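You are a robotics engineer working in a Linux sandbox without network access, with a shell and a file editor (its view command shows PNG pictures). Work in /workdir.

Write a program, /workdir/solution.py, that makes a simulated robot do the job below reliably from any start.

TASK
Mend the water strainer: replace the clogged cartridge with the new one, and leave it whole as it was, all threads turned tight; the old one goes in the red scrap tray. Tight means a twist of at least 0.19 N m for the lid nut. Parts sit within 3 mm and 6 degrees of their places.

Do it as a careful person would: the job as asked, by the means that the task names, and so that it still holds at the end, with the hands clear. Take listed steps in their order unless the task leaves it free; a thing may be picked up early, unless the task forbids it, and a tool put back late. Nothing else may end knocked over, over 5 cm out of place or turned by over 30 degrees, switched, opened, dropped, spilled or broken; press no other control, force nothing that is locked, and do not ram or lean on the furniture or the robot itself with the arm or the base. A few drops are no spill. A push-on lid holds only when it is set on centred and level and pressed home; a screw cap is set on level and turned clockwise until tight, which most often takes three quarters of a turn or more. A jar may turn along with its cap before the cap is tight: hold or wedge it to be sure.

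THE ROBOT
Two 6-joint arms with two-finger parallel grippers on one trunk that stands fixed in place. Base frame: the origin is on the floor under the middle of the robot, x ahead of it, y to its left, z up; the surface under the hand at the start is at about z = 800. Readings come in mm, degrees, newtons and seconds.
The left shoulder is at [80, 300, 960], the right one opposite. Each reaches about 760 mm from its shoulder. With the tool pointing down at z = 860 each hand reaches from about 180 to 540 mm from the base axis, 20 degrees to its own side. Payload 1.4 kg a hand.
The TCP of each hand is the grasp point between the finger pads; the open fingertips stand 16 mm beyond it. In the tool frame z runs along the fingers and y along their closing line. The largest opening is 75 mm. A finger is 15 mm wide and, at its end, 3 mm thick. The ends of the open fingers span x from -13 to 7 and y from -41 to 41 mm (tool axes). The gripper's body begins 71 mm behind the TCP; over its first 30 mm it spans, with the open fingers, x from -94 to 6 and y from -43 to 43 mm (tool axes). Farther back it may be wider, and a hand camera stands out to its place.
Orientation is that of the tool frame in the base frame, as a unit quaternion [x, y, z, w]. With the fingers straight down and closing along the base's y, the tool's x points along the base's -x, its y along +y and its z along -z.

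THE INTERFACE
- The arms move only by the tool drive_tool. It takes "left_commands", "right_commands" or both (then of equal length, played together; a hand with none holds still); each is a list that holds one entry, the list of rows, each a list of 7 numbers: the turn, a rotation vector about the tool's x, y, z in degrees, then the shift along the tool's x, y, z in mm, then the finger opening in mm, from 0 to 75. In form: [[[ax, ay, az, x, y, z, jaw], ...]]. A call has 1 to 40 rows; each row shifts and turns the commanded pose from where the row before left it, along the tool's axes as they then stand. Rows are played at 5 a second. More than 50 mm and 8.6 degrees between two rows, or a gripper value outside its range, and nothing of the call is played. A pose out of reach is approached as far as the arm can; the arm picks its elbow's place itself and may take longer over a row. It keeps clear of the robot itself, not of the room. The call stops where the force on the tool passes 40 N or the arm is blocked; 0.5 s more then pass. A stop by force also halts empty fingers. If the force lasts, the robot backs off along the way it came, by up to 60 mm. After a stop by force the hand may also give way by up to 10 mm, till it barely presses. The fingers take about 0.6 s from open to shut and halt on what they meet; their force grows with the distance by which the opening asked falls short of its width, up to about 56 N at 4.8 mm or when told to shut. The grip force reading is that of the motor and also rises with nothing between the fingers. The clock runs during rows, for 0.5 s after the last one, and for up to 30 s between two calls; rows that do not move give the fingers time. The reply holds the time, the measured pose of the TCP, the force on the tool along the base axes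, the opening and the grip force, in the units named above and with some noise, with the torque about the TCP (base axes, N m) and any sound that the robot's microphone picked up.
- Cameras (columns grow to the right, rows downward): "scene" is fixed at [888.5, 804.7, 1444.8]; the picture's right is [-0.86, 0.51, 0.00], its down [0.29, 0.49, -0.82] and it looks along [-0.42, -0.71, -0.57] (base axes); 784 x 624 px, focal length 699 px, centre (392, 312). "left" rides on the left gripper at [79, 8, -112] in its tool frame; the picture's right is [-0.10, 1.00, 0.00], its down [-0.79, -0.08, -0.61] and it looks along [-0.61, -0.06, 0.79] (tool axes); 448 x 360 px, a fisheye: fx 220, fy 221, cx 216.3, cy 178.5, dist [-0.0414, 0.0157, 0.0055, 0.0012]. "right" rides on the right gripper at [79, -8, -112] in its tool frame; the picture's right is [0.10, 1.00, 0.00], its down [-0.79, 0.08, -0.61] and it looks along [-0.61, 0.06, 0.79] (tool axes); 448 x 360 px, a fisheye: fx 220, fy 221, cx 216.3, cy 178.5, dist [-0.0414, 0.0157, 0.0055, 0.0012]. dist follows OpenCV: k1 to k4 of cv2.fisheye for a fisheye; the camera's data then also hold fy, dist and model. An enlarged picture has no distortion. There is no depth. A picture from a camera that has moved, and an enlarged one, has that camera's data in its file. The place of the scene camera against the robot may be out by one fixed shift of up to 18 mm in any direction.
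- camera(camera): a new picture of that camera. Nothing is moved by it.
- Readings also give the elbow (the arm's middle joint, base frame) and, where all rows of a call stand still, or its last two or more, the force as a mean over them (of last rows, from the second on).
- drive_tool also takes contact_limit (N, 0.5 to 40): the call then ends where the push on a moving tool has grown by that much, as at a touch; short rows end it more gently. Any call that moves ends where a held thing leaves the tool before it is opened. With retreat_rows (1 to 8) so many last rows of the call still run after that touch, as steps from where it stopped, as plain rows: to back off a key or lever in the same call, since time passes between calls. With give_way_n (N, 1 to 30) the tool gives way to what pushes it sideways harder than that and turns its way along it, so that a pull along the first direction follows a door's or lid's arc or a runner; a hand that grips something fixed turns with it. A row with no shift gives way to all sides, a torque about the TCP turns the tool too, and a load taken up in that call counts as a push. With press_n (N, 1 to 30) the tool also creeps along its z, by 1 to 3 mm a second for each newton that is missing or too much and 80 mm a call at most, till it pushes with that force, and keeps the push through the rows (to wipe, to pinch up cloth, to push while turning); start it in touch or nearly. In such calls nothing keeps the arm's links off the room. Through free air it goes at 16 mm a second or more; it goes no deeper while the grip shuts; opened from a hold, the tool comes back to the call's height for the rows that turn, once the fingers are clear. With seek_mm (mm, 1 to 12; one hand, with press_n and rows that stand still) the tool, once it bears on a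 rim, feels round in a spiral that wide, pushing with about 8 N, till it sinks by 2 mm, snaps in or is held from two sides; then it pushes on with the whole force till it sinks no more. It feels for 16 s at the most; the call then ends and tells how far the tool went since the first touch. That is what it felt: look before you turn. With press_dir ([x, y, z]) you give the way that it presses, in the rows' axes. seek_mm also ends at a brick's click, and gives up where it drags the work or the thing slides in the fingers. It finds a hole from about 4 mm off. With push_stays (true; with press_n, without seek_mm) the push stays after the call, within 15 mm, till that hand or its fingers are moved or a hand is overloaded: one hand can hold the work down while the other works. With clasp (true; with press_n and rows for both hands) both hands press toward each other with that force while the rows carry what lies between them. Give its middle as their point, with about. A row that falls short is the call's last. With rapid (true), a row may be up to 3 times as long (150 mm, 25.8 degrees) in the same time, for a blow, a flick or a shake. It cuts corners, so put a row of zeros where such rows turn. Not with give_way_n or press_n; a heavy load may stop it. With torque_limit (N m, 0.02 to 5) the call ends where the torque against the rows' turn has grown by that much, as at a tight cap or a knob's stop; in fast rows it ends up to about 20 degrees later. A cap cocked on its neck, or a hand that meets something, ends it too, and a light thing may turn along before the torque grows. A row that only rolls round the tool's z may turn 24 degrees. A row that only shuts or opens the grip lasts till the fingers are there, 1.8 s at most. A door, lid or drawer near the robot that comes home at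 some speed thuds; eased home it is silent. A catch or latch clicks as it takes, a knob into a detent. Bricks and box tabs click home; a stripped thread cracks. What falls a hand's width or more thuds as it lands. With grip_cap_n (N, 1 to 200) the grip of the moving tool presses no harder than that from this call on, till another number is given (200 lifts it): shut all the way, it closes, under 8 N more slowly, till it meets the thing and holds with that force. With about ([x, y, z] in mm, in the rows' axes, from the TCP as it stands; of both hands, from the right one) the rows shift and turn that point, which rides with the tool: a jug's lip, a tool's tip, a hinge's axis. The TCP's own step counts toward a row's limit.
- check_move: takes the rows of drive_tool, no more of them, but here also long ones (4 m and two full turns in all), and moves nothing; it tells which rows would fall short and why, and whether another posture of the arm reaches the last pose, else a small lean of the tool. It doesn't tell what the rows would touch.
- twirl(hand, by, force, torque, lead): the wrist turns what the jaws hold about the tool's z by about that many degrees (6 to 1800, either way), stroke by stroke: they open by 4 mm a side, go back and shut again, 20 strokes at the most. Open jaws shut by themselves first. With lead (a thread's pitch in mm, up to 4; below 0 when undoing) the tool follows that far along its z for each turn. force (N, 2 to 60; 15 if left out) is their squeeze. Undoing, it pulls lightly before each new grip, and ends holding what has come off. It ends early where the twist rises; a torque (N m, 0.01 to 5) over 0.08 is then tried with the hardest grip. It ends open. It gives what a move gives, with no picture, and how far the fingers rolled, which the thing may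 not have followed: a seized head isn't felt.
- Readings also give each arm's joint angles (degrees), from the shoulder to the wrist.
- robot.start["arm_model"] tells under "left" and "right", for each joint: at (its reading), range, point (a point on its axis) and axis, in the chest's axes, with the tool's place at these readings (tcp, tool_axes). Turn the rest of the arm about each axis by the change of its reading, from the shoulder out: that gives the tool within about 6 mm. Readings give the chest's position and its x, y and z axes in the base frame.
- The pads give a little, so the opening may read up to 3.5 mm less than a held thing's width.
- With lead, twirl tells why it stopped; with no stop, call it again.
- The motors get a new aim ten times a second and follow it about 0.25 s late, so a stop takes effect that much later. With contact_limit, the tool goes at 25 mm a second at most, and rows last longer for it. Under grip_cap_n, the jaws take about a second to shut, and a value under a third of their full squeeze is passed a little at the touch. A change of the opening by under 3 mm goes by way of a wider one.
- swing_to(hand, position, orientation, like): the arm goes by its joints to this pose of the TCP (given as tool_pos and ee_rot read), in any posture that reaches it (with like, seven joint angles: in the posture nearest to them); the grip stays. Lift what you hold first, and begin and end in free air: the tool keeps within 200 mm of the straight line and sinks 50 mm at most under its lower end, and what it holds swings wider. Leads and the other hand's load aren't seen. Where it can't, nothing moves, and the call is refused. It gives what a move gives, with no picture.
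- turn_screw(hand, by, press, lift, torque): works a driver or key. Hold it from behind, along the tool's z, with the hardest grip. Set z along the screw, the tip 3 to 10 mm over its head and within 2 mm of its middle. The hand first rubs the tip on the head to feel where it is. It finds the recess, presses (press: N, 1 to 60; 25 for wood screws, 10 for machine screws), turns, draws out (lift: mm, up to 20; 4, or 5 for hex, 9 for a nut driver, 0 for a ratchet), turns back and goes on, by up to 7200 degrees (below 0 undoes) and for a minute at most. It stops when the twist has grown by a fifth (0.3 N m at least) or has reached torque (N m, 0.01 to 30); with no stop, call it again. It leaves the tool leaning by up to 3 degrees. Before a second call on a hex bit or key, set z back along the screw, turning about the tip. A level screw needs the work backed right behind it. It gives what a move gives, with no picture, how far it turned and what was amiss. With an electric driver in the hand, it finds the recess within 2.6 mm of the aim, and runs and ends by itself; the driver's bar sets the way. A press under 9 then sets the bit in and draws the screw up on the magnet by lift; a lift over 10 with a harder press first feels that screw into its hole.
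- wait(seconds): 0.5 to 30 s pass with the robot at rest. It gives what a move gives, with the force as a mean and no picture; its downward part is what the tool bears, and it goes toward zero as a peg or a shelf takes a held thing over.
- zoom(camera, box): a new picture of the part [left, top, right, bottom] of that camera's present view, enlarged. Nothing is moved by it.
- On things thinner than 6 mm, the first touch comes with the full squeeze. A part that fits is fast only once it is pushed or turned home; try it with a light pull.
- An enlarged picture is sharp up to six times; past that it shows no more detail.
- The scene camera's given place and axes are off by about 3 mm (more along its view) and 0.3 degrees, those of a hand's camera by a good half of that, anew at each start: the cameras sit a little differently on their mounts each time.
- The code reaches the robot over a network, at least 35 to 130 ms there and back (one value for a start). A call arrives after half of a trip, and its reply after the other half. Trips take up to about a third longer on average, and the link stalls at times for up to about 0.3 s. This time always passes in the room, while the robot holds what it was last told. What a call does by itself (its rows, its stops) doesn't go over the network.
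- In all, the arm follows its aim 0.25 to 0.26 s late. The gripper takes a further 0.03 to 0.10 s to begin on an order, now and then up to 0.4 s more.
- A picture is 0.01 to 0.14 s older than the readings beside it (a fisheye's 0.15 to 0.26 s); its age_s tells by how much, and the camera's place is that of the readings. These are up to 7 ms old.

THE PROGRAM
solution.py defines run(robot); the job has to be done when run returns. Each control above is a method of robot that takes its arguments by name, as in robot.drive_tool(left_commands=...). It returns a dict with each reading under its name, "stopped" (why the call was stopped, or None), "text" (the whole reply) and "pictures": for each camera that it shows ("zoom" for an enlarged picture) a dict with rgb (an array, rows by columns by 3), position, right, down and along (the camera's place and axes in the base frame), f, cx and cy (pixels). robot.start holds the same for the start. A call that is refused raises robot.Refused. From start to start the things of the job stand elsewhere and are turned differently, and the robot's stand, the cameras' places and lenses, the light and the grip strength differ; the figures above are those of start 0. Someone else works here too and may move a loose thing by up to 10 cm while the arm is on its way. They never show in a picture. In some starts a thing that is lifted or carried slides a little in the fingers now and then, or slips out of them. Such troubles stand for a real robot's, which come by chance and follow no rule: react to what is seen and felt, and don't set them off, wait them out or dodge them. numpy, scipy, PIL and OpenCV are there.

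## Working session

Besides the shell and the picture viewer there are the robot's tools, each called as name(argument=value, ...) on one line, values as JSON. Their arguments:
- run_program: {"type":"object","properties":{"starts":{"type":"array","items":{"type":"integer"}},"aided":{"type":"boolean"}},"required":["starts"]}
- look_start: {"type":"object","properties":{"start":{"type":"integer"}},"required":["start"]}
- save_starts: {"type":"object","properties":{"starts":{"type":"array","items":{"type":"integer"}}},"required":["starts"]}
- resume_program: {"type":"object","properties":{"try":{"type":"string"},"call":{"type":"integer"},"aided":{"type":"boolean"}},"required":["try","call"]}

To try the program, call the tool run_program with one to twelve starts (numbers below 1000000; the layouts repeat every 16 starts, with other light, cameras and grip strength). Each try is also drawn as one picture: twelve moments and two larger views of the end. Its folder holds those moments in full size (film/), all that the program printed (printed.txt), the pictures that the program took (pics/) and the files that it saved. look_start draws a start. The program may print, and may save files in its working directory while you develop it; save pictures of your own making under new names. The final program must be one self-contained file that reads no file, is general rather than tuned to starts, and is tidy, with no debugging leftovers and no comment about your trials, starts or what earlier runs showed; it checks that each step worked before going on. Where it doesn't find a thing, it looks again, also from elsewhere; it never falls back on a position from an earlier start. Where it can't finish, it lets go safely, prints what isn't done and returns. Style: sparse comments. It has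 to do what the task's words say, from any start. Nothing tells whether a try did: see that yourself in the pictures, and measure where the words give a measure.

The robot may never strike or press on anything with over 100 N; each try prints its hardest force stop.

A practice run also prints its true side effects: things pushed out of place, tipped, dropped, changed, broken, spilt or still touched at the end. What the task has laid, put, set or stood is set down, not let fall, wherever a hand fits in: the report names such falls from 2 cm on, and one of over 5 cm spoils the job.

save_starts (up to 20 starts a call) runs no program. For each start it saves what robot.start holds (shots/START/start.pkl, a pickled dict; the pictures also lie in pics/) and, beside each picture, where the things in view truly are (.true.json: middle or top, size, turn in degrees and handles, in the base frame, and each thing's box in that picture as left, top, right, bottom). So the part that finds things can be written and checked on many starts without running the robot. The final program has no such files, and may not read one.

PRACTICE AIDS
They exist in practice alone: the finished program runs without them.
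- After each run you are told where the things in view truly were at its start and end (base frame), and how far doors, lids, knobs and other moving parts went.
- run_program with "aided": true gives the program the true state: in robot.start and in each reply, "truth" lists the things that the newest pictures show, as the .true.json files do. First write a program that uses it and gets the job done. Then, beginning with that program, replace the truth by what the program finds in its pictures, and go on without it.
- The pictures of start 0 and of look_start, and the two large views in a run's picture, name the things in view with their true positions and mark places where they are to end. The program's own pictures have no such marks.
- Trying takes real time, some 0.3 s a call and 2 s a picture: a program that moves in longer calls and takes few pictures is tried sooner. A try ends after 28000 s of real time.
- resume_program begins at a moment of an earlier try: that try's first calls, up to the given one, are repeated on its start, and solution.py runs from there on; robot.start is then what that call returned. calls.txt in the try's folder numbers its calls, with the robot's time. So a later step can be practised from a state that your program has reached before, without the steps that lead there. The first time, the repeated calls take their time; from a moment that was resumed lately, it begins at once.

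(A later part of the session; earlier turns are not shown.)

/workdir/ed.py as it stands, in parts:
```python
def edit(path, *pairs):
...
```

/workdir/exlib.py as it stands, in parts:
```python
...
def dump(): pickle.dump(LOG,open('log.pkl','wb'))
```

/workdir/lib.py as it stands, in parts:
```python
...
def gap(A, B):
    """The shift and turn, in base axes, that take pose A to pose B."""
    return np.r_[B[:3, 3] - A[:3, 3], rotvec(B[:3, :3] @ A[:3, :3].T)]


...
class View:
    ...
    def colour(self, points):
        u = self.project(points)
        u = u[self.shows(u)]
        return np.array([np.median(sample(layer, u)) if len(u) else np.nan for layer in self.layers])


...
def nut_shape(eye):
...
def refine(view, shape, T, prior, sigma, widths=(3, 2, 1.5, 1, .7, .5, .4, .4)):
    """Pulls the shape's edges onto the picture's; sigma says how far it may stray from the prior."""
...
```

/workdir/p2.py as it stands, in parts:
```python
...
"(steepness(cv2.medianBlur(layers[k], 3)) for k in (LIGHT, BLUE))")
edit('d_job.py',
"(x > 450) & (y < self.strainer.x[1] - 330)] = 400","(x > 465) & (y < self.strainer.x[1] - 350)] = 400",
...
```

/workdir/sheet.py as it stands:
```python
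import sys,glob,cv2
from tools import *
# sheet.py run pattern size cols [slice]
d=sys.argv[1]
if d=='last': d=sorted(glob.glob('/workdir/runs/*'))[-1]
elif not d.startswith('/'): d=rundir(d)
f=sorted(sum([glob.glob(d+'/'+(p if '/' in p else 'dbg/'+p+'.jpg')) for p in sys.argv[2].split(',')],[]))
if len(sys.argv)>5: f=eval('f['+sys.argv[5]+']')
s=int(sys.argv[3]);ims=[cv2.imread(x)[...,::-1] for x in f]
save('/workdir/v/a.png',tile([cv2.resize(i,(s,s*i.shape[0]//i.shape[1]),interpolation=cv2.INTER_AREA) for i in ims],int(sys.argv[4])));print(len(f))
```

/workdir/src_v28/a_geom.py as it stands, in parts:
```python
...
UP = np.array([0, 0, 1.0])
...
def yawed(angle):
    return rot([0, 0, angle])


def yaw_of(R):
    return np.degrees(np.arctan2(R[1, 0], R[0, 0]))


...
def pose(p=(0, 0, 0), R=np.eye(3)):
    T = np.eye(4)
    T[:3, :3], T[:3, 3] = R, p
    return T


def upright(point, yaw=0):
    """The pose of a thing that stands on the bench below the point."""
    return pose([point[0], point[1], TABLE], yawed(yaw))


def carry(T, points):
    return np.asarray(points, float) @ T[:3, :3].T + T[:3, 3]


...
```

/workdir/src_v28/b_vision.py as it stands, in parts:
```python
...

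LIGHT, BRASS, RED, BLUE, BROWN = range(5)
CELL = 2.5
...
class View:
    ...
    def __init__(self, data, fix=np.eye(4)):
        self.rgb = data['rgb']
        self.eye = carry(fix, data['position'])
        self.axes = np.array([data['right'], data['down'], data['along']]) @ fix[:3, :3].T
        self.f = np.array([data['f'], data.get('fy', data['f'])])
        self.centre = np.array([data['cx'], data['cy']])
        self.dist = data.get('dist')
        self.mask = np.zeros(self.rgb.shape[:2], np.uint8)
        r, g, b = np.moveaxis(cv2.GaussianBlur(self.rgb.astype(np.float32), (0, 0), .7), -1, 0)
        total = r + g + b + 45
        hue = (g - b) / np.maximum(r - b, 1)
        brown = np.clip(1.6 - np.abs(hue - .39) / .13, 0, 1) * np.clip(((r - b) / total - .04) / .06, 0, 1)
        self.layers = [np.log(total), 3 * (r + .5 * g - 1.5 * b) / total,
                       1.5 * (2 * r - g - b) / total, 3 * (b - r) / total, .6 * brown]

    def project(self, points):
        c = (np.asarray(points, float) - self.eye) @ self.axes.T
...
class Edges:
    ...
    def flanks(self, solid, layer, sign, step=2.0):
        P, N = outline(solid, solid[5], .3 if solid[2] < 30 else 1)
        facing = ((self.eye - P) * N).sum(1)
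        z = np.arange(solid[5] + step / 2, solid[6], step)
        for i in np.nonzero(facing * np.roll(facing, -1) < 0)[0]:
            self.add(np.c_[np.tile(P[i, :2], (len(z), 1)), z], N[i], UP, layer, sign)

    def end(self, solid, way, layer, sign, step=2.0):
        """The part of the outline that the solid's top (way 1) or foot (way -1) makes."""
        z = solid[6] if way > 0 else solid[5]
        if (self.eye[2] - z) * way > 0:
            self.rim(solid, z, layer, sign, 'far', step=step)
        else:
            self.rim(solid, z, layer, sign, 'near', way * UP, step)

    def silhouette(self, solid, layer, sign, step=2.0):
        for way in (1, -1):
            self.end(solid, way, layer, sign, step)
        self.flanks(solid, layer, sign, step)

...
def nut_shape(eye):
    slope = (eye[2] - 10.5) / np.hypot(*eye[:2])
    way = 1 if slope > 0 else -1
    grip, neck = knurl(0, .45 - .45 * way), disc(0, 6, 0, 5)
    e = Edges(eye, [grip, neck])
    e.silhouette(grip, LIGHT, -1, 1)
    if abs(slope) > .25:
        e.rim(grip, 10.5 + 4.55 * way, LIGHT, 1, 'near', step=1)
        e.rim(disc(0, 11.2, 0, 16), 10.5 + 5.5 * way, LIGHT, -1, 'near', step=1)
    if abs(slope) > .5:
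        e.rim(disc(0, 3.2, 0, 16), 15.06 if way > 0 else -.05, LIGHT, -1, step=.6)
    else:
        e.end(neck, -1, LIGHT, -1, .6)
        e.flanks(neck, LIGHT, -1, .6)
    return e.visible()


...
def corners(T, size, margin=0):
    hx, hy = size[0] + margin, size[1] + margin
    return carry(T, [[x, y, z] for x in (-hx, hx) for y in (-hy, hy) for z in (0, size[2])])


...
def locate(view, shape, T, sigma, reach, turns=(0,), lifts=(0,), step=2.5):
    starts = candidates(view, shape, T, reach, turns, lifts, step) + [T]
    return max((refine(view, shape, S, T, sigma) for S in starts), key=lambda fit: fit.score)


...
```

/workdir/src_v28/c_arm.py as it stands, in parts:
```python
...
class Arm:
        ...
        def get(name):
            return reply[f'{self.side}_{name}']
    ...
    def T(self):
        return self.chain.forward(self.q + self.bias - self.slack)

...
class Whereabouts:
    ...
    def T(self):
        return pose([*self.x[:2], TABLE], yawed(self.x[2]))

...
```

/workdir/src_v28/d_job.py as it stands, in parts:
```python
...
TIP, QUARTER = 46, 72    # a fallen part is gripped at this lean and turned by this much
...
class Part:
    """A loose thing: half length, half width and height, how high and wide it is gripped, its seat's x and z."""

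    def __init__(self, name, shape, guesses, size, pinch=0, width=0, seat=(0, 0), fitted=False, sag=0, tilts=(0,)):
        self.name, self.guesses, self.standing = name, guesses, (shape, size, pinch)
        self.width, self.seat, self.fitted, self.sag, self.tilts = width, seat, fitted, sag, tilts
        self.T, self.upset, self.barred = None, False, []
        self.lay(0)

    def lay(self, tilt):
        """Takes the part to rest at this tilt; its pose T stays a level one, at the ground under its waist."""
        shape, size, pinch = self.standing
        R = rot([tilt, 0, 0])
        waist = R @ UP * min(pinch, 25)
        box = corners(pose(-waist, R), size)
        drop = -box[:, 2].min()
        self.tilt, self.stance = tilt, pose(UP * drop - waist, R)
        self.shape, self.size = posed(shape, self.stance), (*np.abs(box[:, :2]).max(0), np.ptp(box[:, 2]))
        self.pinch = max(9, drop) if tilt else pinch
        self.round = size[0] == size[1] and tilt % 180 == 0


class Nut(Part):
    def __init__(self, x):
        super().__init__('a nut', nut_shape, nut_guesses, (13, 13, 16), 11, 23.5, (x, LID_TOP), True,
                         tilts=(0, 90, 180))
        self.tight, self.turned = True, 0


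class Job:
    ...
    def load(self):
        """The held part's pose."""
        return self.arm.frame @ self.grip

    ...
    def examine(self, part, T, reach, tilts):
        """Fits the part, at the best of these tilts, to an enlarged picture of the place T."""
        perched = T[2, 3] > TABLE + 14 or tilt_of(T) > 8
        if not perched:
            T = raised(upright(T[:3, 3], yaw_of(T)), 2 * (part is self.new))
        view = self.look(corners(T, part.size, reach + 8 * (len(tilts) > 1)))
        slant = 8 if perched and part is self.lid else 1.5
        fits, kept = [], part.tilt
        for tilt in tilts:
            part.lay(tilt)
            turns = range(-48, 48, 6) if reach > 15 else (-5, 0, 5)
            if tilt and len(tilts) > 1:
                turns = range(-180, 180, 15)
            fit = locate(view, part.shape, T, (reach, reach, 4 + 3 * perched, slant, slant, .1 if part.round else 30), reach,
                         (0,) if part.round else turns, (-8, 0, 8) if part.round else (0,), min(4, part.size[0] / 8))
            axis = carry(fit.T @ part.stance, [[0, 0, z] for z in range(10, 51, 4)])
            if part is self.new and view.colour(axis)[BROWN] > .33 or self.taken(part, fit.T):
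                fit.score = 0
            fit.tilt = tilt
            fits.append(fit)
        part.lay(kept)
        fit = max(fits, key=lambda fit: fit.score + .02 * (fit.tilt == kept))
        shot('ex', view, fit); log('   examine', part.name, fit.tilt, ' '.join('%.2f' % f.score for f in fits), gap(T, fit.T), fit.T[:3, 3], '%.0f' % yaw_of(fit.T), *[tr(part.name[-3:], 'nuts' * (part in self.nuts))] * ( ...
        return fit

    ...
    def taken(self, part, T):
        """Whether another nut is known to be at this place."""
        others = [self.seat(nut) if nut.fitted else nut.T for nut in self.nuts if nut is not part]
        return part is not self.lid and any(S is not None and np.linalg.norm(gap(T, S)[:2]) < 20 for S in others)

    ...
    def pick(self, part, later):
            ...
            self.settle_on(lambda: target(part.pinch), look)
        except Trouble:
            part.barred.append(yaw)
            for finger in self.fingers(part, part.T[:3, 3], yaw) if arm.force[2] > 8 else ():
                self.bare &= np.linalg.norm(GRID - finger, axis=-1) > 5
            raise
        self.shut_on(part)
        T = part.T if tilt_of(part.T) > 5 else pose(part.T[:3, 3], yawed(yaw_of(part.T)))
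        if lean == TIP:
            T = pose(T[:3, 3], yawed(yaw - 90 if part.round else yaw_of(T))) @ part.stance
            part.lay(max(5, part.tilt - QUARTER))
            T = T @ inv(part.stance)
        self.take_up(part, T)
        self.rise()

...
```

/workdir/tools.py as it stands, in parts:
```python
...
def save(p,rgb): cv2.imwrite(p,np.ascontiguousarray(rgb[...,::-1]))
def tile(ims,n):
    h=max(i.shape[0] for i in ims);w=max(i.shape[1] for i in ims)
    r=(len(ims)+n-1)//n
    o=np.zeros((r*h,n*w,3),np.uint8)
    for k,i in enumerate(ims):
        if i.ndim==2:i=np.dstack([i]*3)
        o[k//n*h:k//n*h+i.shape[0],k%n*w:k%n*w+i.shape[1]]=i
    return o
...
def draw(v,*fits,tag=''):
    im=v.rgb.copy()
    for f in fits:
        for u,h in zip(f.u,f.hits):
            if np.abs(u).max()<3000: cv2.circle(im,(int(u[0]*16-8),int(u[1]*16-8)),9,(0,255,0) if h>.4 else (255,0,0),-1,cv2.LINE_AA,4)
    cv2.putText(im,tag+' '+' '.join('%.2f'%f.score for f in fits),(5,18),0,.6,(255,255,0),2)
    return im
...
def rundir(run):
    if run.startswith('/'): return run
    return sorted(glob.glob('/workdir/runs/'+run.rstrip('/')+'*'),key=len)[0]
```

```bash
cd /workdir; python3 - <<'E'
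from ed import edit
edit('d_job.py',
"""gripped, its seat's x and z.\"\"\"
""", """gripped, its seat's x and z.\"\"\"
    bevel = 0    # how much of the foot's edge is cut away
""",
"""        box = corners(pose(-waist, R), size)
""", """        body = corners(pose(UP * self.bevel), np.subtract(size, UP * self.bevel))
        box = carry(pose(-waist, R), np.vstack([body, corners(np.eye(4), size, -self.bevel)]))
""",
"""class Nut(Part):
""", """class Nut(Part):
    bevel = 7

""",
"tilts=(0, 90, 180))\n        self.tight", "tilts=(0, 45, 90, 180))\n        self.tight",
)
E
cat src/a_geom.py src/b_vision.py src/c_arm.py src/d_job.py | sed '/^def run/,$d' > lib.py
cat > t39.py <<'E'
import sys,glob,pickle,numpy as np,lib
from tools import *
from lib import *
from multiprocessing import Pool
np.set_printoptions(linewidth=200, suppress=True, precision=1)
def cases(run):
    out=[]
    for f in sorted(glob.glob(rundir(run)+'/dbg/*_ex.pkl')):
        d,Ts,tr=pickle.load(open(f,'rb'))
        for n in tr.get('nuts',[]):
            c=np.array(n['centre'])
            if c[2]<830 and np.linalg.norm(Ts[0][:2,3]-c[:2])<19 and Ts[0][2,3]<812 and (n['tilt']>10 or ALL): out.append((run,f.split('/')[-1][:-4],n['tilt'],n['yaw']))
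    return out
def one(c):
    run,name,tilt,yaw=c
    v=load(run,name)[0]; part=Nut(56); T=upright(v.Ts[0][:3,3]+[3,-2,0]); fits=[]
    for t in part.tilts:
        part.lay(t)
        fits.append(locate(v,part.shape,T,(16,16,4,1.5,1.5,.1 if part.round else 30),16,(0,) if part.round else range(-180,180,15),(-8,0,8) if part.round else (0,),min(4,part.size[0]/8)))
    k=int(np.argmax([f.score for f in fits]))
    return c,[f.score for f in fits],part.tilts[k],yaw_of(fits[k].T),draw(v,fits[k],tag='%d/%d'%(tilt,part.tilts[k])),v.eye[2]-800,np.linalg.norm(v.eye-T[:3,3])
ALL='all' in sys.argv
if __name__=='__main__':
    cs=[]
    for r in sys.argv[1:]:
        if r!='all':
            c=cases(r); cs+=c[::1+len(c)//14]
    R=Pool(2).map(one,cs)
    for c,s,t,y,im,h,dd in R: print(c,' '.join('%.2f'%x for x in s),t,'%.0f'%y,'h %.0f d %.0f'%(h,dd),'' if abs(t-c[2])<20 else 'WRONG')
    save('v/a.png',tile([cv2.resize(r[4],(240,240),interpolation=cv2.INTER_AREA) for r in R[:20]],5))
E
python3 t39.py 029_start201 027_start61
```

```text
('029_start201', '132_336_ex', 45, -39.0) 0.36 0.34 0.24 0.32 0 0 h 197 d 217 WRONG
('029_start201', '165_372_ex', 45, -39.0) 0.34 0.28 0.29 0.30 0 -0 h 269 d 281 WRONG
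('029_start201', '206_420_ex', 45, -39.0) 0.45 0.51 0.36 0.40 45 -74 h 248 d 278 
('029_start201', '263_485_ex', 45, -39.0) 0.28 0.25 0.18 0.25 0 -0 h 275 d 317 WRONG
('029_start201', '308_537_ex', 45, -39.0) 0.34 0.34 0.30 0.29 45 -16 h 197 d 217 
('029_start201', '342_575_ex', 45, -39.0) 0.32 0.32 0.30 0.34 180 -0 h 249 d 295 WRONG
('029_start201', '395_637_ex', 45, -39.0) 0.42 0.40 0.50 0.40 90 -53 h 195 d 219 WRONG
('029_start201', '444_692_ex', 45, -39.0) 0.27 0.27 0.24 0.25 0 -0 h 278 d 386 WRONG
('029_start201', '494_749_ex', 45, -39.0) 0.28 0.25 0.18 0.25 0 -0 h 276 d 319 WRONG
('029_start201', '540_802_ex', 45, -39.0) 0.41 0.52 0.38 0.30 45 -1 h 273 d 343 
('029_start201', '579_847_ex', 45, -39.0) 0.41 0.41 0.39 0.34 45 -6 h 272 d 341 
('029_start201', '635_909_ex', 45, -39.0) 0.35 0.29 0.26 0.31 0 -0 h 266 d 279 WRONG
('027_start61', '298_560_ex', 45, 132.0) 0.17 0.17 0.26 0.22 90 -3 h 191 d 254 WRONG
('027_start61', '382_657_ex', 45, 132.0) 0.31 0.46 0.38 0.35 45 -22 h 188 d 249 
('027_start61', '517_812_ex', 45, 132.0) 0.33 0.26 0.17 0.32 0 0 h 296 d 686 WRONG
('027_start61', '548_849_ex', 45, 132.0) 0.30 0.43 0.43 0.31 45 -28 h 188 d 251 
('027_start61', '600_908_ex', 45, 132.0) 0.44 0.41 0.31 0.33 0 0 h 296 d 671 WRONG
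('027_start61', '631_945_ex', 45, 132.0) 0.31 0.42 0.43 0.37 90 36 h 188 d 254 WRONG
('027_start61', '682_1003_ex', 45, 132.0) 0.31 0.21 0.16 0.33 180 -0 h 296 d 685 WRONG
('027_start61', '698_1021_ex', 45, 132.0) 0.30 0.40 0.23 0.32 45 -29 h 262 d 591 
```

View /workdir/v/a.png

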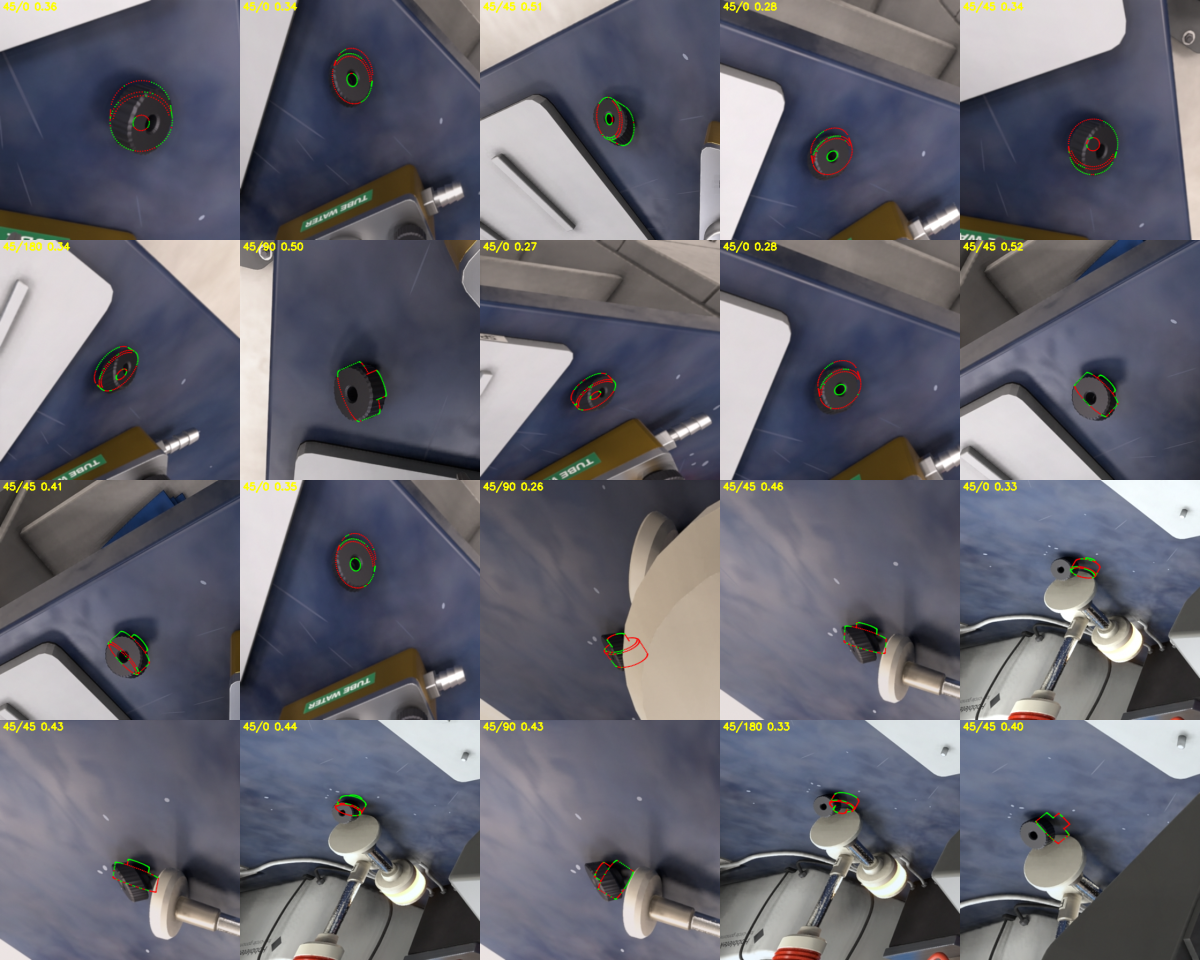

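```bash
cd /workdir; python3 - <<'E'
from ed import edit
edit('b_vision.py',
"LIGHT, BRASS, RED, BLUE, BROWN = range(5)", "LIGHT, BRASS, RED, BLUE, BROWN, BLACK = range(6)",
"""3 * (b - r) / total, .6 * brown]
""", """3 * (b - r) / total, .6 * brown]
        self.layers.append(-self.layers[LIGHT] - np.maximum(self.layers[BLUE], 0))
""",
"    e.silhouette(grip, LIGHT, -1, 1)\n", "    e.silhouette(grip, BLACK, 1, 1)\n",
"""        e.end(neck, -1, LIGHT, -1, .6)
        e.flanks(neck, LIGHT, -1, .6)""", """        e.end(neck, -1, BLACK, 1, .6)
        e.flanks(neck, BLACK, 1, .6)""",
)
E
cat > mklib.sh <<'E'
cd /workdir; cat src/a_geom.py src/b_vision.py src/c_arm.py src/d_job.py | sed '/^def run/,$d' > lib.py
E
sh mklib.sh; python3 t39.py 029_start201 027_start61
```

```text
('029_start201', '132_336_ex', 45, -39.0) 0.41 0.46 0.38 0.38 45 -19 h 197 d 217 
('029_start201', '165_372_ex', 45, -39.0) 0.39 0.35 0.40 0.35 90 -34 h 269 d 281 WRONG
('029_start201', '206_420_ex', 45, -39.0) 0.46 0.58 0.42 0.42 45 -79 h 248 d 278 
('029_start201', '263_485_ex', 45, -39.0) 0.41 0.43 0.31 0.32 45 11 h 275 d 317 
('029_start201', '308_537_ex', 45, -39.0) 0.40 0.46 0.38 0.37 45 -18 h 197 d 217 
('029_start201', '342_575_ex', 45, -39.0) 0.39 0.65 0.43 0.34 45 -97 h 249 d 295 
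('029_start201', '395_637_ex', 45, -39.0) 0.43 0.42 0.56 0.41 90 -54 h 195 d 219 WRONG
('029_start201', '444_692_ex', 45, -39.0) 0.32 0.63 0.36 0.30 45 -96 h 278 d 386 
('029_start201', '494_749_ex', 45, -39.0) 0.39 0.41 0.31 0.30 45 11 h 276 d 319 
('029_start201', '540_802_ex', 45, -39.0) 0.43 0.41 0.41 0.34 0 0 h 273 d 343 WRONG
('029_start201', '579_847_ex', 45, -39.0) 0.44 0.41 0.41 0.36 0 0 h 272 d 341 WRONG
('029_start201', '635_909_ex', 45, -39.0) 0.39 0.34 0.38 0.36 0 -0 h 266 d 279 WRONG
('027_start61', '298_560_ex', 45, 132.0) 0.19 0.20 0.26 0.22 90 -3 h 191 d 254 WRONG
('027_start61', '382_657_ex', 45, 132.0) 0.30 0.47 0.38 0.36 45 -22 h 188 d 249 
('027_start61', '517_812_ex', 45, 132.0) 0.36 0.22 0.17 0.31 0 0 h 296 d 686 WRONG
('027_start61', '548_849_ex', 45, 132.0) 0.30 0.44 0.37 0.34 45 -25 h 188 d 251 
('027_start61', '600_908_ex', 45, 132.0) 0.39 0.37 0.22 0.35 0 -0 h 296 d 671 WRONG
('027_start61', '631_945_ex', 45, 132.0) 0.34 0.44 0.40 0.36 45 -25 h 188 d 254 
('027_start61', '682_1003_ex', 45, 132.0) 0.33 0.24 0.17 0.32 0 -0 h 296 d 685 WRONG
('027_start61', '698_1021_ex', 45, 132.0) 0.34 0.36 0.24 0.32 45 -19 h 262 d 591 
```

View /workdir/v/a.png

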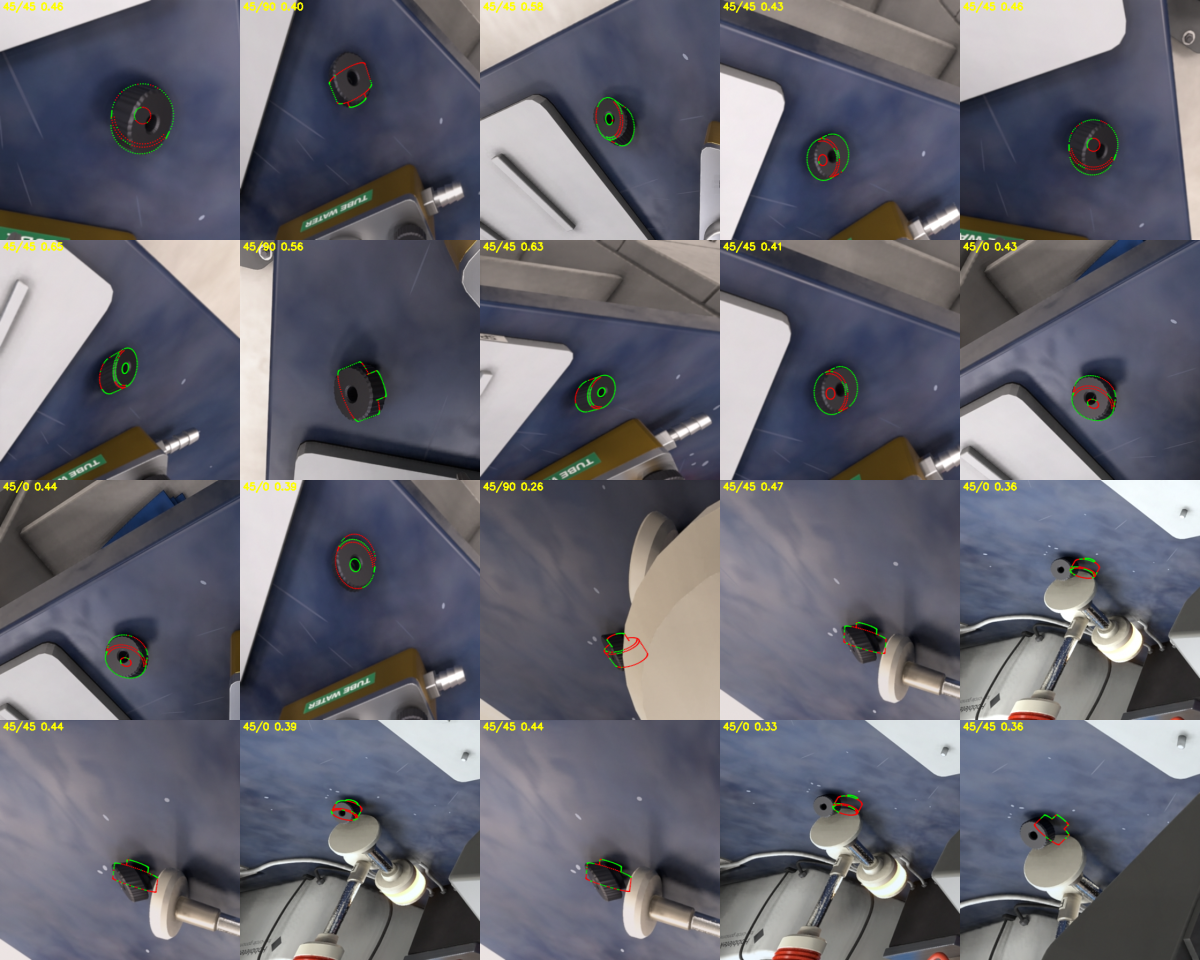

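```bash
cd /workdir; python3 - <<'E'
s=open('t39.py').read()
a=s.index("        fits.append(locate"); b=s.index("    k=int(")
s=s[:a]+"""        fs=[locate(v,part.shape,T@pose(R=yawed(y)),(16,16,4,1.5,1.5,.1 if part.round else 30),16,(0,) if part.round else (-15,0,15),(-8,0,8) if part.round else (0,),min(4,part.size[0]/8)) for y in ((0,) if part.round else range(0,360,45))]
        fits.append(max(fs,key=lambda f:f.score))
"""+s[b:]
open('t39.py','w').write(s)
E
time python3 t39.py 029_start201 027_start61
```

```text
('029_start201', '132_336_ex', 45, -39.0) 0.41 0.77 0.48 0.38 45 -98 h 197 d 217 
('029_start201', '165_372_ex', 45, -39.0) 0.39 0.68 0.44 0.35 45 -96 h 269 d 281 
('029_start201', '206_420_ex', 45, -39.0) 0.46 0.67 0.53 0.42 45 -99 h 248 d 278 
('029_start201', '263_485_ex', 45, -39.0) 0.41 0.67 0.42 0.32 45 -96 h 275 d 317 
('029_start201', '308_537_ex', 45, -39.0) 0.40 0.74 0.47 0.37 45 -98 h 197 d 217 
('029_start201', '342_575_ex', 45, -39.0) 0.39 0.68 0.45 0.34 45 -98 h 249 d 295 
('029_start201', '395_637_ex', 45, -39.0) 0.43 0.73 0.54 0.41 45 -101 h 195 d 219 
('029_start201', '444_692_ex', 45, -39.0) 0.32 0.64 0.39 0.30 45 -97 h 278 d 386 
('029_start201', '494_749_ex', 45, -39.0) 0.39 0.67 0.41 0.30 45 -96 h 276 d 319 
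('029_start201', '540_802_ex', 45, -39.0) 0.43 0.66 0.52 0.34 45 -106 h 273 d 343 
('029_start201', '579_847_ex', 45, -39.0) 0.44 0.67 0.52 0.36 45 -107 h 272 d 341 
('029_start201', '635_909_ex', 45, -39.0) 0.39 0.68 0.43 0.36 45 -97 h 266 d 279 
('027_start61', '298_560_ex', 45, 132.0) 0.19 0.36 0.29 0.22 45 -112 h 191 d 254 
('027_start61', '382_657_ex', 45, 132.0) 0.30 0.60 0.48 0.36 45 -123 h 188 d 249 
('027_start61', '517_812_ex', 45, 132.0) 0.36 0.29 0.25 0.31 0 0 h 296 d 686 WRONG
('027_start61', '548_849_ex', 45, 132.0) 0.30 0.60 0.52 0.34 45 -123 h 188 d 251 
('027_start61', '600_908_ex', 45, 132.0) 0.39 0.67 0.38 0.35 45 -105 h 296 d 671 
('027_start61', '631_945_ex', 45, 132.0) 0.34 0.55 0.54 0.36 45 -121 h 188 d 254 
('027_start61', '682_1003_ex', 45, 132.0) 0.33 0.26 0.22 0.32 0 -0 h 296 d 685 WRONG
('027_start61', '698_1021_ex', 45, 132.0) 0.34 0.45 0.38 0.32 45 61 h 262 d 591 
real	0m32.343s
user	0m50.079s
sys	0m2.370s
```

View /workdir/v/a.png

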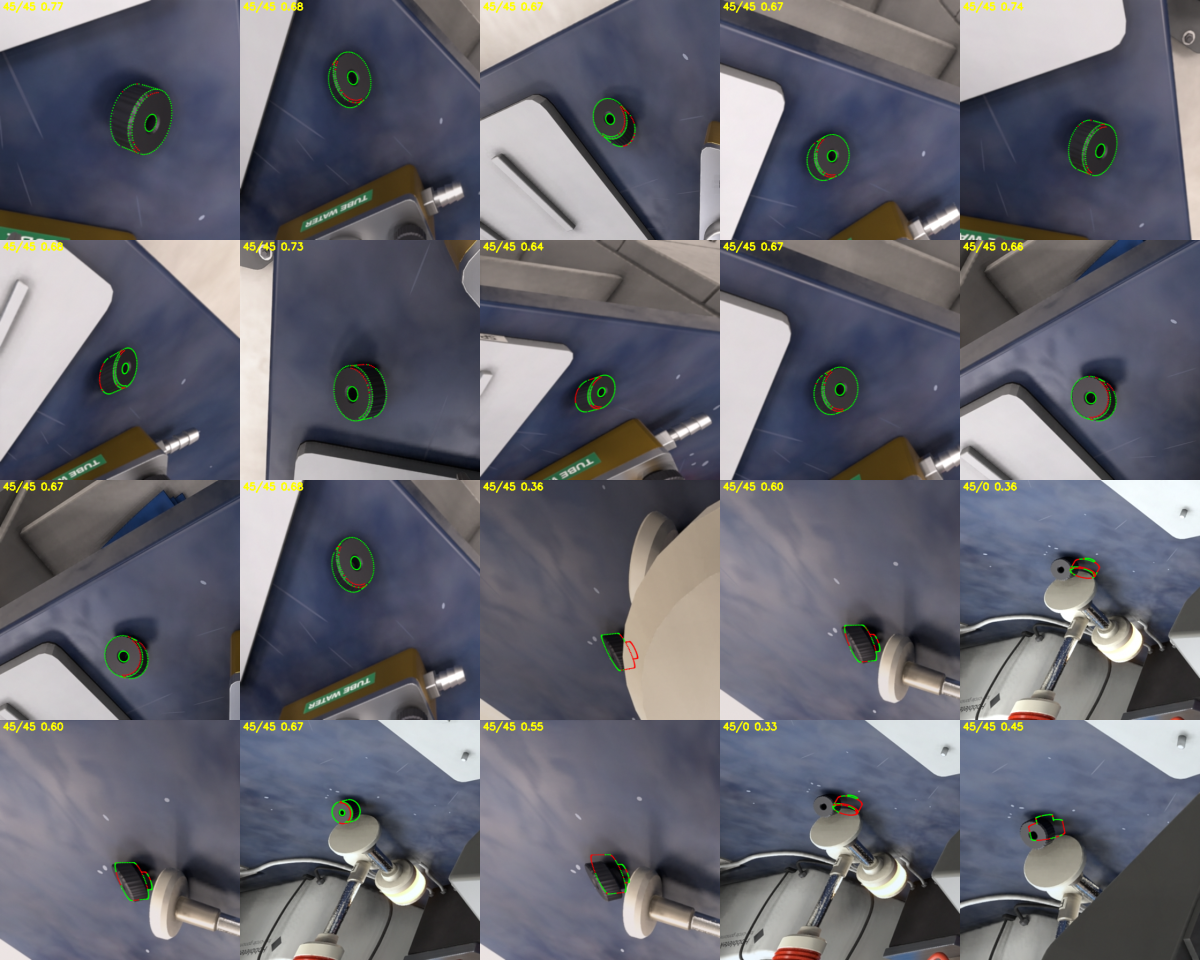

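```bash
cd /workdir; python3 - <<'E'
from ed import edit
edit('d_job.py',
("            turns = range(-48, 48, 6) if reach", "        part.lay(kept)\n"),
"""            sigma = reach, reach, 4 + 3 * perched, slant, slant, .1 if part.round else 30
            headings, turns = [0], range(-48, 48, 6) if reach > 15 else (-5, 0, 5)
            if not part.round and len(tilts) > 1:
                headings, turns = range(0, 360, 45), (-15, 0, 15)
            for heading in headings:
                fit = locate(view, part.shape, T @ pose(R=yawed(heading)), sigma, reach, (0,) if part.round else turns,
                             (-8, 0, 8) if part.round else (0,), min(4, part.size[0] / 8))
                axis = carry(fit.T @ part.stance, [[0, 0, z] for z in range(10, 51, 4)])
                if part is self.new and view.colour(axis)[BROWN] > .33 or self.taken(part, fit.T):
                    fit.score = 0
                fit.tilt = tilt
                fits.append(fit)
""",
"' '.join('%.2f' % f.score for f in fits), gap(T, fit.T), fit.T[:3, 3], '%.0f' % yaw_of(fit.T), *[tr(", "' '.join('%.2f' % max(f.score for f in fits if f.tilt == t) for t in tilts), gap(T, fit.T), fit.T[:3, 3], '%.0f' % yaw_of(fit.T), *[tr(",
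"""        if lean == TIP:
""", """        if lean == TIP or part.tilt == 45:
""",
"part.lay(max(5, part.tilt - QUARTER))", "part.lay(max(15, part.tilt - QUARTER))",
)
E
sh mklib.sh
cat > t40.py <<'E'
import sys,glob,pickle,re,numpy as np,lib,random
from tools import *
from lib import *
from multiprocessing import Pool
def cases(run):
    out=[]; calls={int(m.group(1)) for m in re.finditer(r'\[(\d+)\|\d+\]\s+examine a nut',open(run+'/out.txt').read())}
    for f in sorted(glob.glob(run+'/dbg/*_ex.pkl')):
        name=f.split('/')[-1][:-4]
        if int(name.split('_')[1]) not in calls: continue
        d,Ts,tr=pickle.load(open(f,'rb'))
        if not tr.get('nuts'): continue
        n=min(tr['nuts'],key=lambda n:np.linalg.norm(Ts[0][:2,3]-n['centre'][:2])); dist=np.linalg.norm(Ts[0][:2,3]-n['centre'][:2])
        if dist<19 and abs(n['centre'][2]-8-Ts[0][2,3])<12 and np.linalg.norm(d['eye']-Ts[0][:3,3])<420: out.append((run,name,int(round(n['tilt']/45)*45)))
        elif dist>50 and len(tr['nuts'])>1: out.append((run,name,-1))
    return out
def one(c):
    run,name,tilt=c
    v=load(run,name)[0]; part=Nut(56); T=v.Ts[0]; T=pose(T[:3,3]+[3,-2,0]) if T[2,3]>814 else upright(T[:3,3]+[3,-2,0]); fits=[]
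    for t in part.tilts:
        part.lay(t)
        fs=[locate(v,part.shape,T@pose(R=yawed(y)),(16,16,4,1.5,1.5,.1 if part.round else 30),16,(0,) if part.round else (-15,0,15),(-8,0,8) if part.round else (0,),min(4,part.size[0]/8)) for y in ((0,) if part.round else range(0,360,45))]
        fits.append(max(fs,key=lambda f:f.score))
    k=int(np.argmax([f.score for f in fits]))
    return c,[f.score for f in fits],part.tilts[k],draw(v,fits[k],tag='%d/%d'%(tilt,part.tilts[k])),v.eye[2]-800
if __name__=='__main__':
    cs=sum([cases('/workdir/'+r) for r in glob.glob('runs/029*')+glob.glob('runs/027*')],[]); random.seed(1); random.shuffle(cs)
    sel=sum([[c for c in cs if c[2]==t][:n] for t,n in [(0,70),(45,10),(90,40),(180,40),(-1,150)]],[])
    R=Pool(2).map(one,sel); pickle.dump(R,open('/tmp/r40.pkl','wb'))
    for t in (0,45,90,180,-1):
        r=[x for x in R if x[0][2]==t]; s=np.array([max(x[1]) for x in r])
        print(t,len(r),'best',np.percentile(s,[0,5,25,50,75,95,100]).round(2),'chosen',{k:sum(x[2]==k for x in r) for k in (0,45,90,180)})
        if t>=0:
            for x in r:
                if x[2]!=t: print('    ',x[0][0][-12:],x[0][1],np.round(x[1],2),'h %.0f'%x[4])
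    r=sorted([x for x in R if x[0][2]==-1],key=lambda x:-max(x[1]))[:10]
    save('v/a.png',tile([cv2.resize(x[3],(220,220),interpolation=cv2.INTER_AREA) for x in r],5))
E
time python3 t40.py
```

```text
0 70 best [0.46 0.48 0.63 0.73 0.77 0.81 0.85] chosen {0: 67, 45: 3, 90: 0, 180: 0}
     027_start105 231_353_ex [0.38 0.47 0.4  0.35] h 275
     027_start105 183_299_ex [0.39 0.48 0.39 0.34] h 275
     027_start105 280_410_ex [0.38 0.48 0.39 0.35] h 275
45 10 best [0.6  0.62 0.67 0.67 0.69 0.69 0.69] chosen {0: 0, 45: 10, 90: 0, 180: 0}
90 18 best [0.63 0.65 0.7  0.72 0.74 0.78 0.8 ] chosen {0: 0, 45: 0, 90: 18, 180: 0}
180 20 best [0.64 0.65 0.67 0.71 0.76 0.81 0.81] chosen {0: 0, 45: 0, 90: 0, 180: 20}
-1 150 best [0.   0.19 0.28 0.34 0.4  0.48 0.56] chosen {0: 6, 45: 70, 90: 70, 180: 4}
real	6m12.815s
user	11m13.980s
sys	0m11.689s
```

View /workdir/v/a.png

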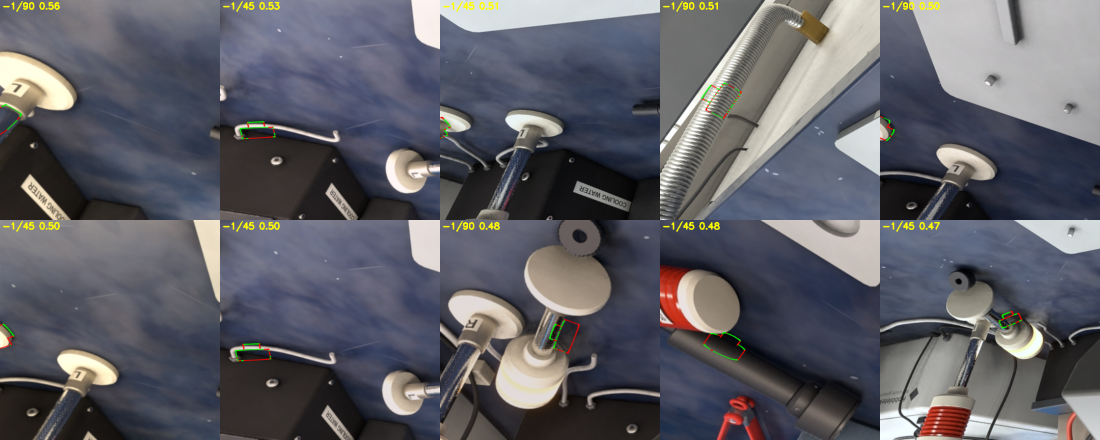

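```bash
cd /workdir; python3 - <<'E'
from ed import edit
edit('d_job.py',
"""                fit.tilt = tilt
""", """                fit.tilt, fit.score = tilt, fit.score - .05 * (len(headings) > 1)
""")
E
sh mklib.sh; grep -h "examine the new cartridge 90 [0-9.]* [0-9.]* [0-9.]* \[" runs/027*/out.txt | awk '{print $8}' | sort -n | awk '$1>.4' | tr '\n' ' ' | cut -c1-700; echo
cat > t41.py <<'E'
import sys,glob,pickle,re,numpy as np,lib,random
from tools import *
from lib import *
from multiprocessing import Pool
np.set_printoptions(precision=2,suppress=True)
def old(eye):
    E=nut_shape(eye); m=E[:,9]==BLACK; E[m,9]=LIGHT; E[m,10]=-1; return E
def one(c):
    v=load(c[0],c[1])[0]; T=v.Ts[0]; sig={'held':[3,3,3,3,3,.1],'seated':(.7,.7,4,1,1,1),'ex':(14,14,4,1.5,1.5,.1)}[c[2]]
    a,b=(refine(v,s,T,T,sig) for s in (old,nut_shape))
    ray=T[:3,3]-v.eye; ray/=np.linalg.norm(ray); d=gap(a.T,b.T)[:3]
    return c[2],a.score,b.score,d@ray,np.linalg.norm(d-(d@ray)*ray)
if __name__=='__main__':
    cs=[]
    for run in glob.glob('/workdir/runs/029*'):
        txt=open(run+'/out.txt').read()
        for tag,word in [('held','held'),('seated','seated'),('ex','examine')]:
            calls={int(m.group(1)) for m in re.finditer(r'\[(\d+)\|\d+\]\s+%s a nut %s0\.[4-9]\d \['%(word,'0 ' if tag=='ex' else ''),txt)}
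            fs=[f for f in sorted(glob.glob(run+'/dbg/*_%s.pkl'%tag)) if int(f.split('/')[-1].split('_')[1]) in calls]
            cs+=[(run,f.split('/')[-1][:-4],tag) for f in fs]
    R=Pool(2).map(one,cs)
    for tag in ('held','seated','ex'):
        r=np.array([x[1:] for x in R if x[0]==tag])
        print(tag,len(r)); print(np.percentile(r,[0,5,50,95,100],axis=0).T)
E
time python3 t41.py
```

```text
0.41 0.41 0.41 0.41 0.41 0.41 0.41 0.41 0.41 0.41 0.42 0.42 0.42 0.74 0.75 0.75 0.77 0.77 0.77 0.79 0.79 0.83 0.84 0.85 0.86 0.87 0.87 0.88 0.88 0.89 0.90 0.90 0.90 0.90 0.90 0.91 0.91 0.91 0.91 0.91 0.91 0.91 0.91 0.91 0.91 0.91 0.91 0.91 0.91 0.92 0.92 0.92 0.92 0.92 0.92 0.92 0.92 0.92 0.92 0.92 0.92 0.92 0.92 0.92 0.92 0.92 0.92 0.93 0.93 0.93 0.93 0.93 0.93 0.93 0.93 0.93 0.93 0.93 0.93 0.93 0.93 0.93 0.94 0.94 0.94 0.94 0.94 0.94 0.94 0.94 0.94 0.94 0.94 0.94 0.94 0.94 0.94 0.94 0.95 0.95 0.95 0.95 0.95 0.95 0.95 0.95 0.95 0.95 0.95 0.96 0.96 0.96 0.96 0.96 0.96 0.96 0.96 0.96 0.96 0.96 0.96 0.96 0.96 0.96 0.96 0.96 0.96 0.97 

held 48
[[ 0.64  0.73  0.87  0.92  0.93]
 [ 0.67  0.77  0.89  0.92  0.93]
 [-0.07 -0.04  0.01  0.2   0.81]
 [ 0.    0.    0.01  0.07  0.13]]
seated 166
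[[ 0.53  0.56  0.7   0.84  0.86]
 [ 0.53  0.59  0.7   0.84  0.86]
 [-0.13 -0.06 -0.    0.07  0.24]
 [ 0.    0.    0.01  0.06  0.14]]
ex 108
[[ 0.55  0.6   0.71  0.79  0.81]
 [ 0.65  0.67  0.75  0.84  0.85]
 [-0.53 -0.09  0.16  0.76  1.05]
 [ 0.    0.    0.03  0.12  0.15]]
real	0m9.375s
user	0m16.107s
sys	0m1.301s
```

```bash
cd /workdir; for s in 200 203; do grep -B7 -A7 "TROUBLE" runs/029_start$s/out.txt | grep -v nudge | cut -c1-150; echo; done; grep -B5 -A4 TROUBLE runs/029_start208/out.txt | cut -c1-150; grep -h "seated the lid" runs/029*/out.txt | awk '{print $5}' | tr '\n' ' '
```

```text
[288|440]    servo 5.0 [-1.  -0.4 -0. ]
[290|443]    sight 0.97 [-0.4  0.2  0.  -0.4  0.  -0.1] [ 0.  -2.8  0.2] [432.    6.1 -74. ]
[290|443] dipped -12.3 [-0.3  1.  48.7] [-4.3  3.8 -4.8] iner lid [434, 1, 861] y-74 t1 | lid nut [276, -108, 808] y-81 t0 | lid nut [264, -37, 808] y
[292|444]    sight 0.78 [ 0.4  0.4  0.  -0.3  0.3 -0.2] [ 0.  -2.8  0.2] [431.9   6.1 -74. ]
[292|444] lowered -1.0 [ 0.4  1.3 41. ] [ 4.9 -3.9 -0.3]
[296|448]    sight 0.89 [-2.8  1.4 -1.6 -1.1  0.6 -0.4] [ 0.  -2.8  0.2] [431.9   6.1 -74. ]
[296|448]    seated the lid 0.42 [-1.7  0.5 -0.9  0.1 -0.1  0.3] 0
[296|448] TROUBLE Trouble('the lid is not down on the strainer') fit_lid:1789
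[299|449] seek 0.89 [434.    4.6 799.7] -74.5 1.7 ner body [435, 1, 830] y-74 t0
[300|449]    sight 0.89 [ 0.9 -1.1 -1.  -1.4 -0.2 -0.5] [ 0.  -2.8  0. ] [431.8   6.3 -74. ]
[300|449]    seated the lid 0.72 [ 0.4 -0.4 -0.4 -0.3  0.3  0.1] 0
[300|449] iner lid [435, 1, 854] y-73 t0 | ner body [435, 1, 830] y-74 t0
[300|449] ===== screw on the second nut
[300|449] choose left 10 26.6 4
[300|449] pick a nut 0 10 -15

[251|405] dipped -10.2 [ 0.2  0.9 50.8] [-3.3  2.5 -4.2] iner lid [402, 50, 863] y-47 t1 | lid nut [460, 127, 808] y-56 t0 | lid nut [298, 162, 808] y
[253|407]    sight 0.97 [ 1.  -0.7 -3.4  0.1 -0.4  0. ] [0.3 0.4 0.5] [396.4  55.6 -46.7]
[253|407] lowered 6.3 [ 0.7  0.9 48.3] [ 3.9 -3.3  1. ]
[256|411]    sight 0.79 [ 0.  -0.3  0.9 -0.4  0.8  0.2] [0.2 0.4 0.4] [396.5  55.6 -46.7]
[256|411] pressed 0.3 [ 0.4  0.8 42.3] [-2.9  2.8  1.2]
[260|415]    sight 0.89 [-2.9  1.4  0.6 -0.4  0.8 -0.1] [0.2 0.4 0.4] [396.5  55.6 -46.7]
[260|415]    seated the lid 0.51 [-0.1  0.3 -0.1  0.   0.3 -0.1] 0
[260|415] TROUBLE Trouble('the lid is not down on the strainer') fit_lid:1789
[263|416] seek 0.90 [398.3  53.9 800.5] -46.8 0.8 ner body [402, 49, 830] y-47 t0
[264|416]    sight 0.89 [ 0.7 -1.  -0.1 -0.7  0.1 -0.2] [0.2 0.4 0.3] [396.4  55.7 -46.7]
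[264|416]    seated the lid 0.75 [ 0.7 -0.3 -0.1 -0.3  0.2 -0. ] 0
[264|416] iner lid [402, 50, 854] y-47 t0 | ner body [402, 49, 830] y-47 t0
[264|416] ===== screw on the second nut
[264|416] choose left 10 39.0 4
[264|416] pick a nut 0 10 -30

[159|291] seek 0.32 [625.3 372.6 799.3] -113.4 4.7 ner body [378, -104, 830] y-77 t0
[160|291] seek 0.84 [ 397.  -117.5  816.4] -75.6 4.5 ner body [378, -104, 830] y-77 t0
[161|295]    SLOW 12 4.8 [51.9 46.5 57.2 52.4 90.2  1.8]
[162|295]    sight 0.54 [-8.9 -3.3  3.7 -0.1 -1.1  1.4] [0.1 0.2 0.2] [ 382.  -104.4  -77.6]
[163|295]    sight 0.54 [-9.1 -3.6  3.5 -0.2 -1.   1.4] [0.1 0.2 0.2] [ 382.  -104.4  -77.6]
[163|295] TROUBLE Trouble('the strainer is not where it was') sight:1125 < hover:1132 < lift_out:1438 < scrap_old:1756
[166|297] seek 0.56 [ 373.  -107.9  803.3] -76.1 0.8 ner body [378, -104, 830] y-77 t0
[169|301] seek 0.85 [ 383.  -104.8  800.9] -76.7 2.3 ner body [378, -104, 830] y-77 t0
[169|301] choose left 20 14.1 4
[171|305]    sight 0.63 [-6.  -0.5  3.5  0.  -0.1  1.5] [0.1 0.4 0. ] [ 381.9 -104.4  -77.5]
0.62 0.42 0.72 0.67 0.73 0.51 0.75 0.61 0.71 0.74 0.70 0.73 0.72 0.69 
```

```bash
cd /workdir; grep -H " sight " runs/029*/out.txt | awk '$3<0.7{print $1,$3}' | sed 's/runs.029_start//; s/.out.txt//' | tr '\n' ' '; python3 sheet.py 029_start208 '*_160_*,*_162_*,*_166_*,*_171_*,*_173_*,*_175_*' 330 3
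```

```text
201:[384|578] 0.08 201:[522|670] 0.07 201:[583|715] 0.06 201:[721|812] 0.06 201:[783|859] 0.07 201:[922|953] 0.06 203:[344|559] 0.69 203:[435|709] 0.63 205:[14|19] 0.55 208:[162|295] 0.54 208:[163|295] 0.54 208:[171|305] 0.63 6
```

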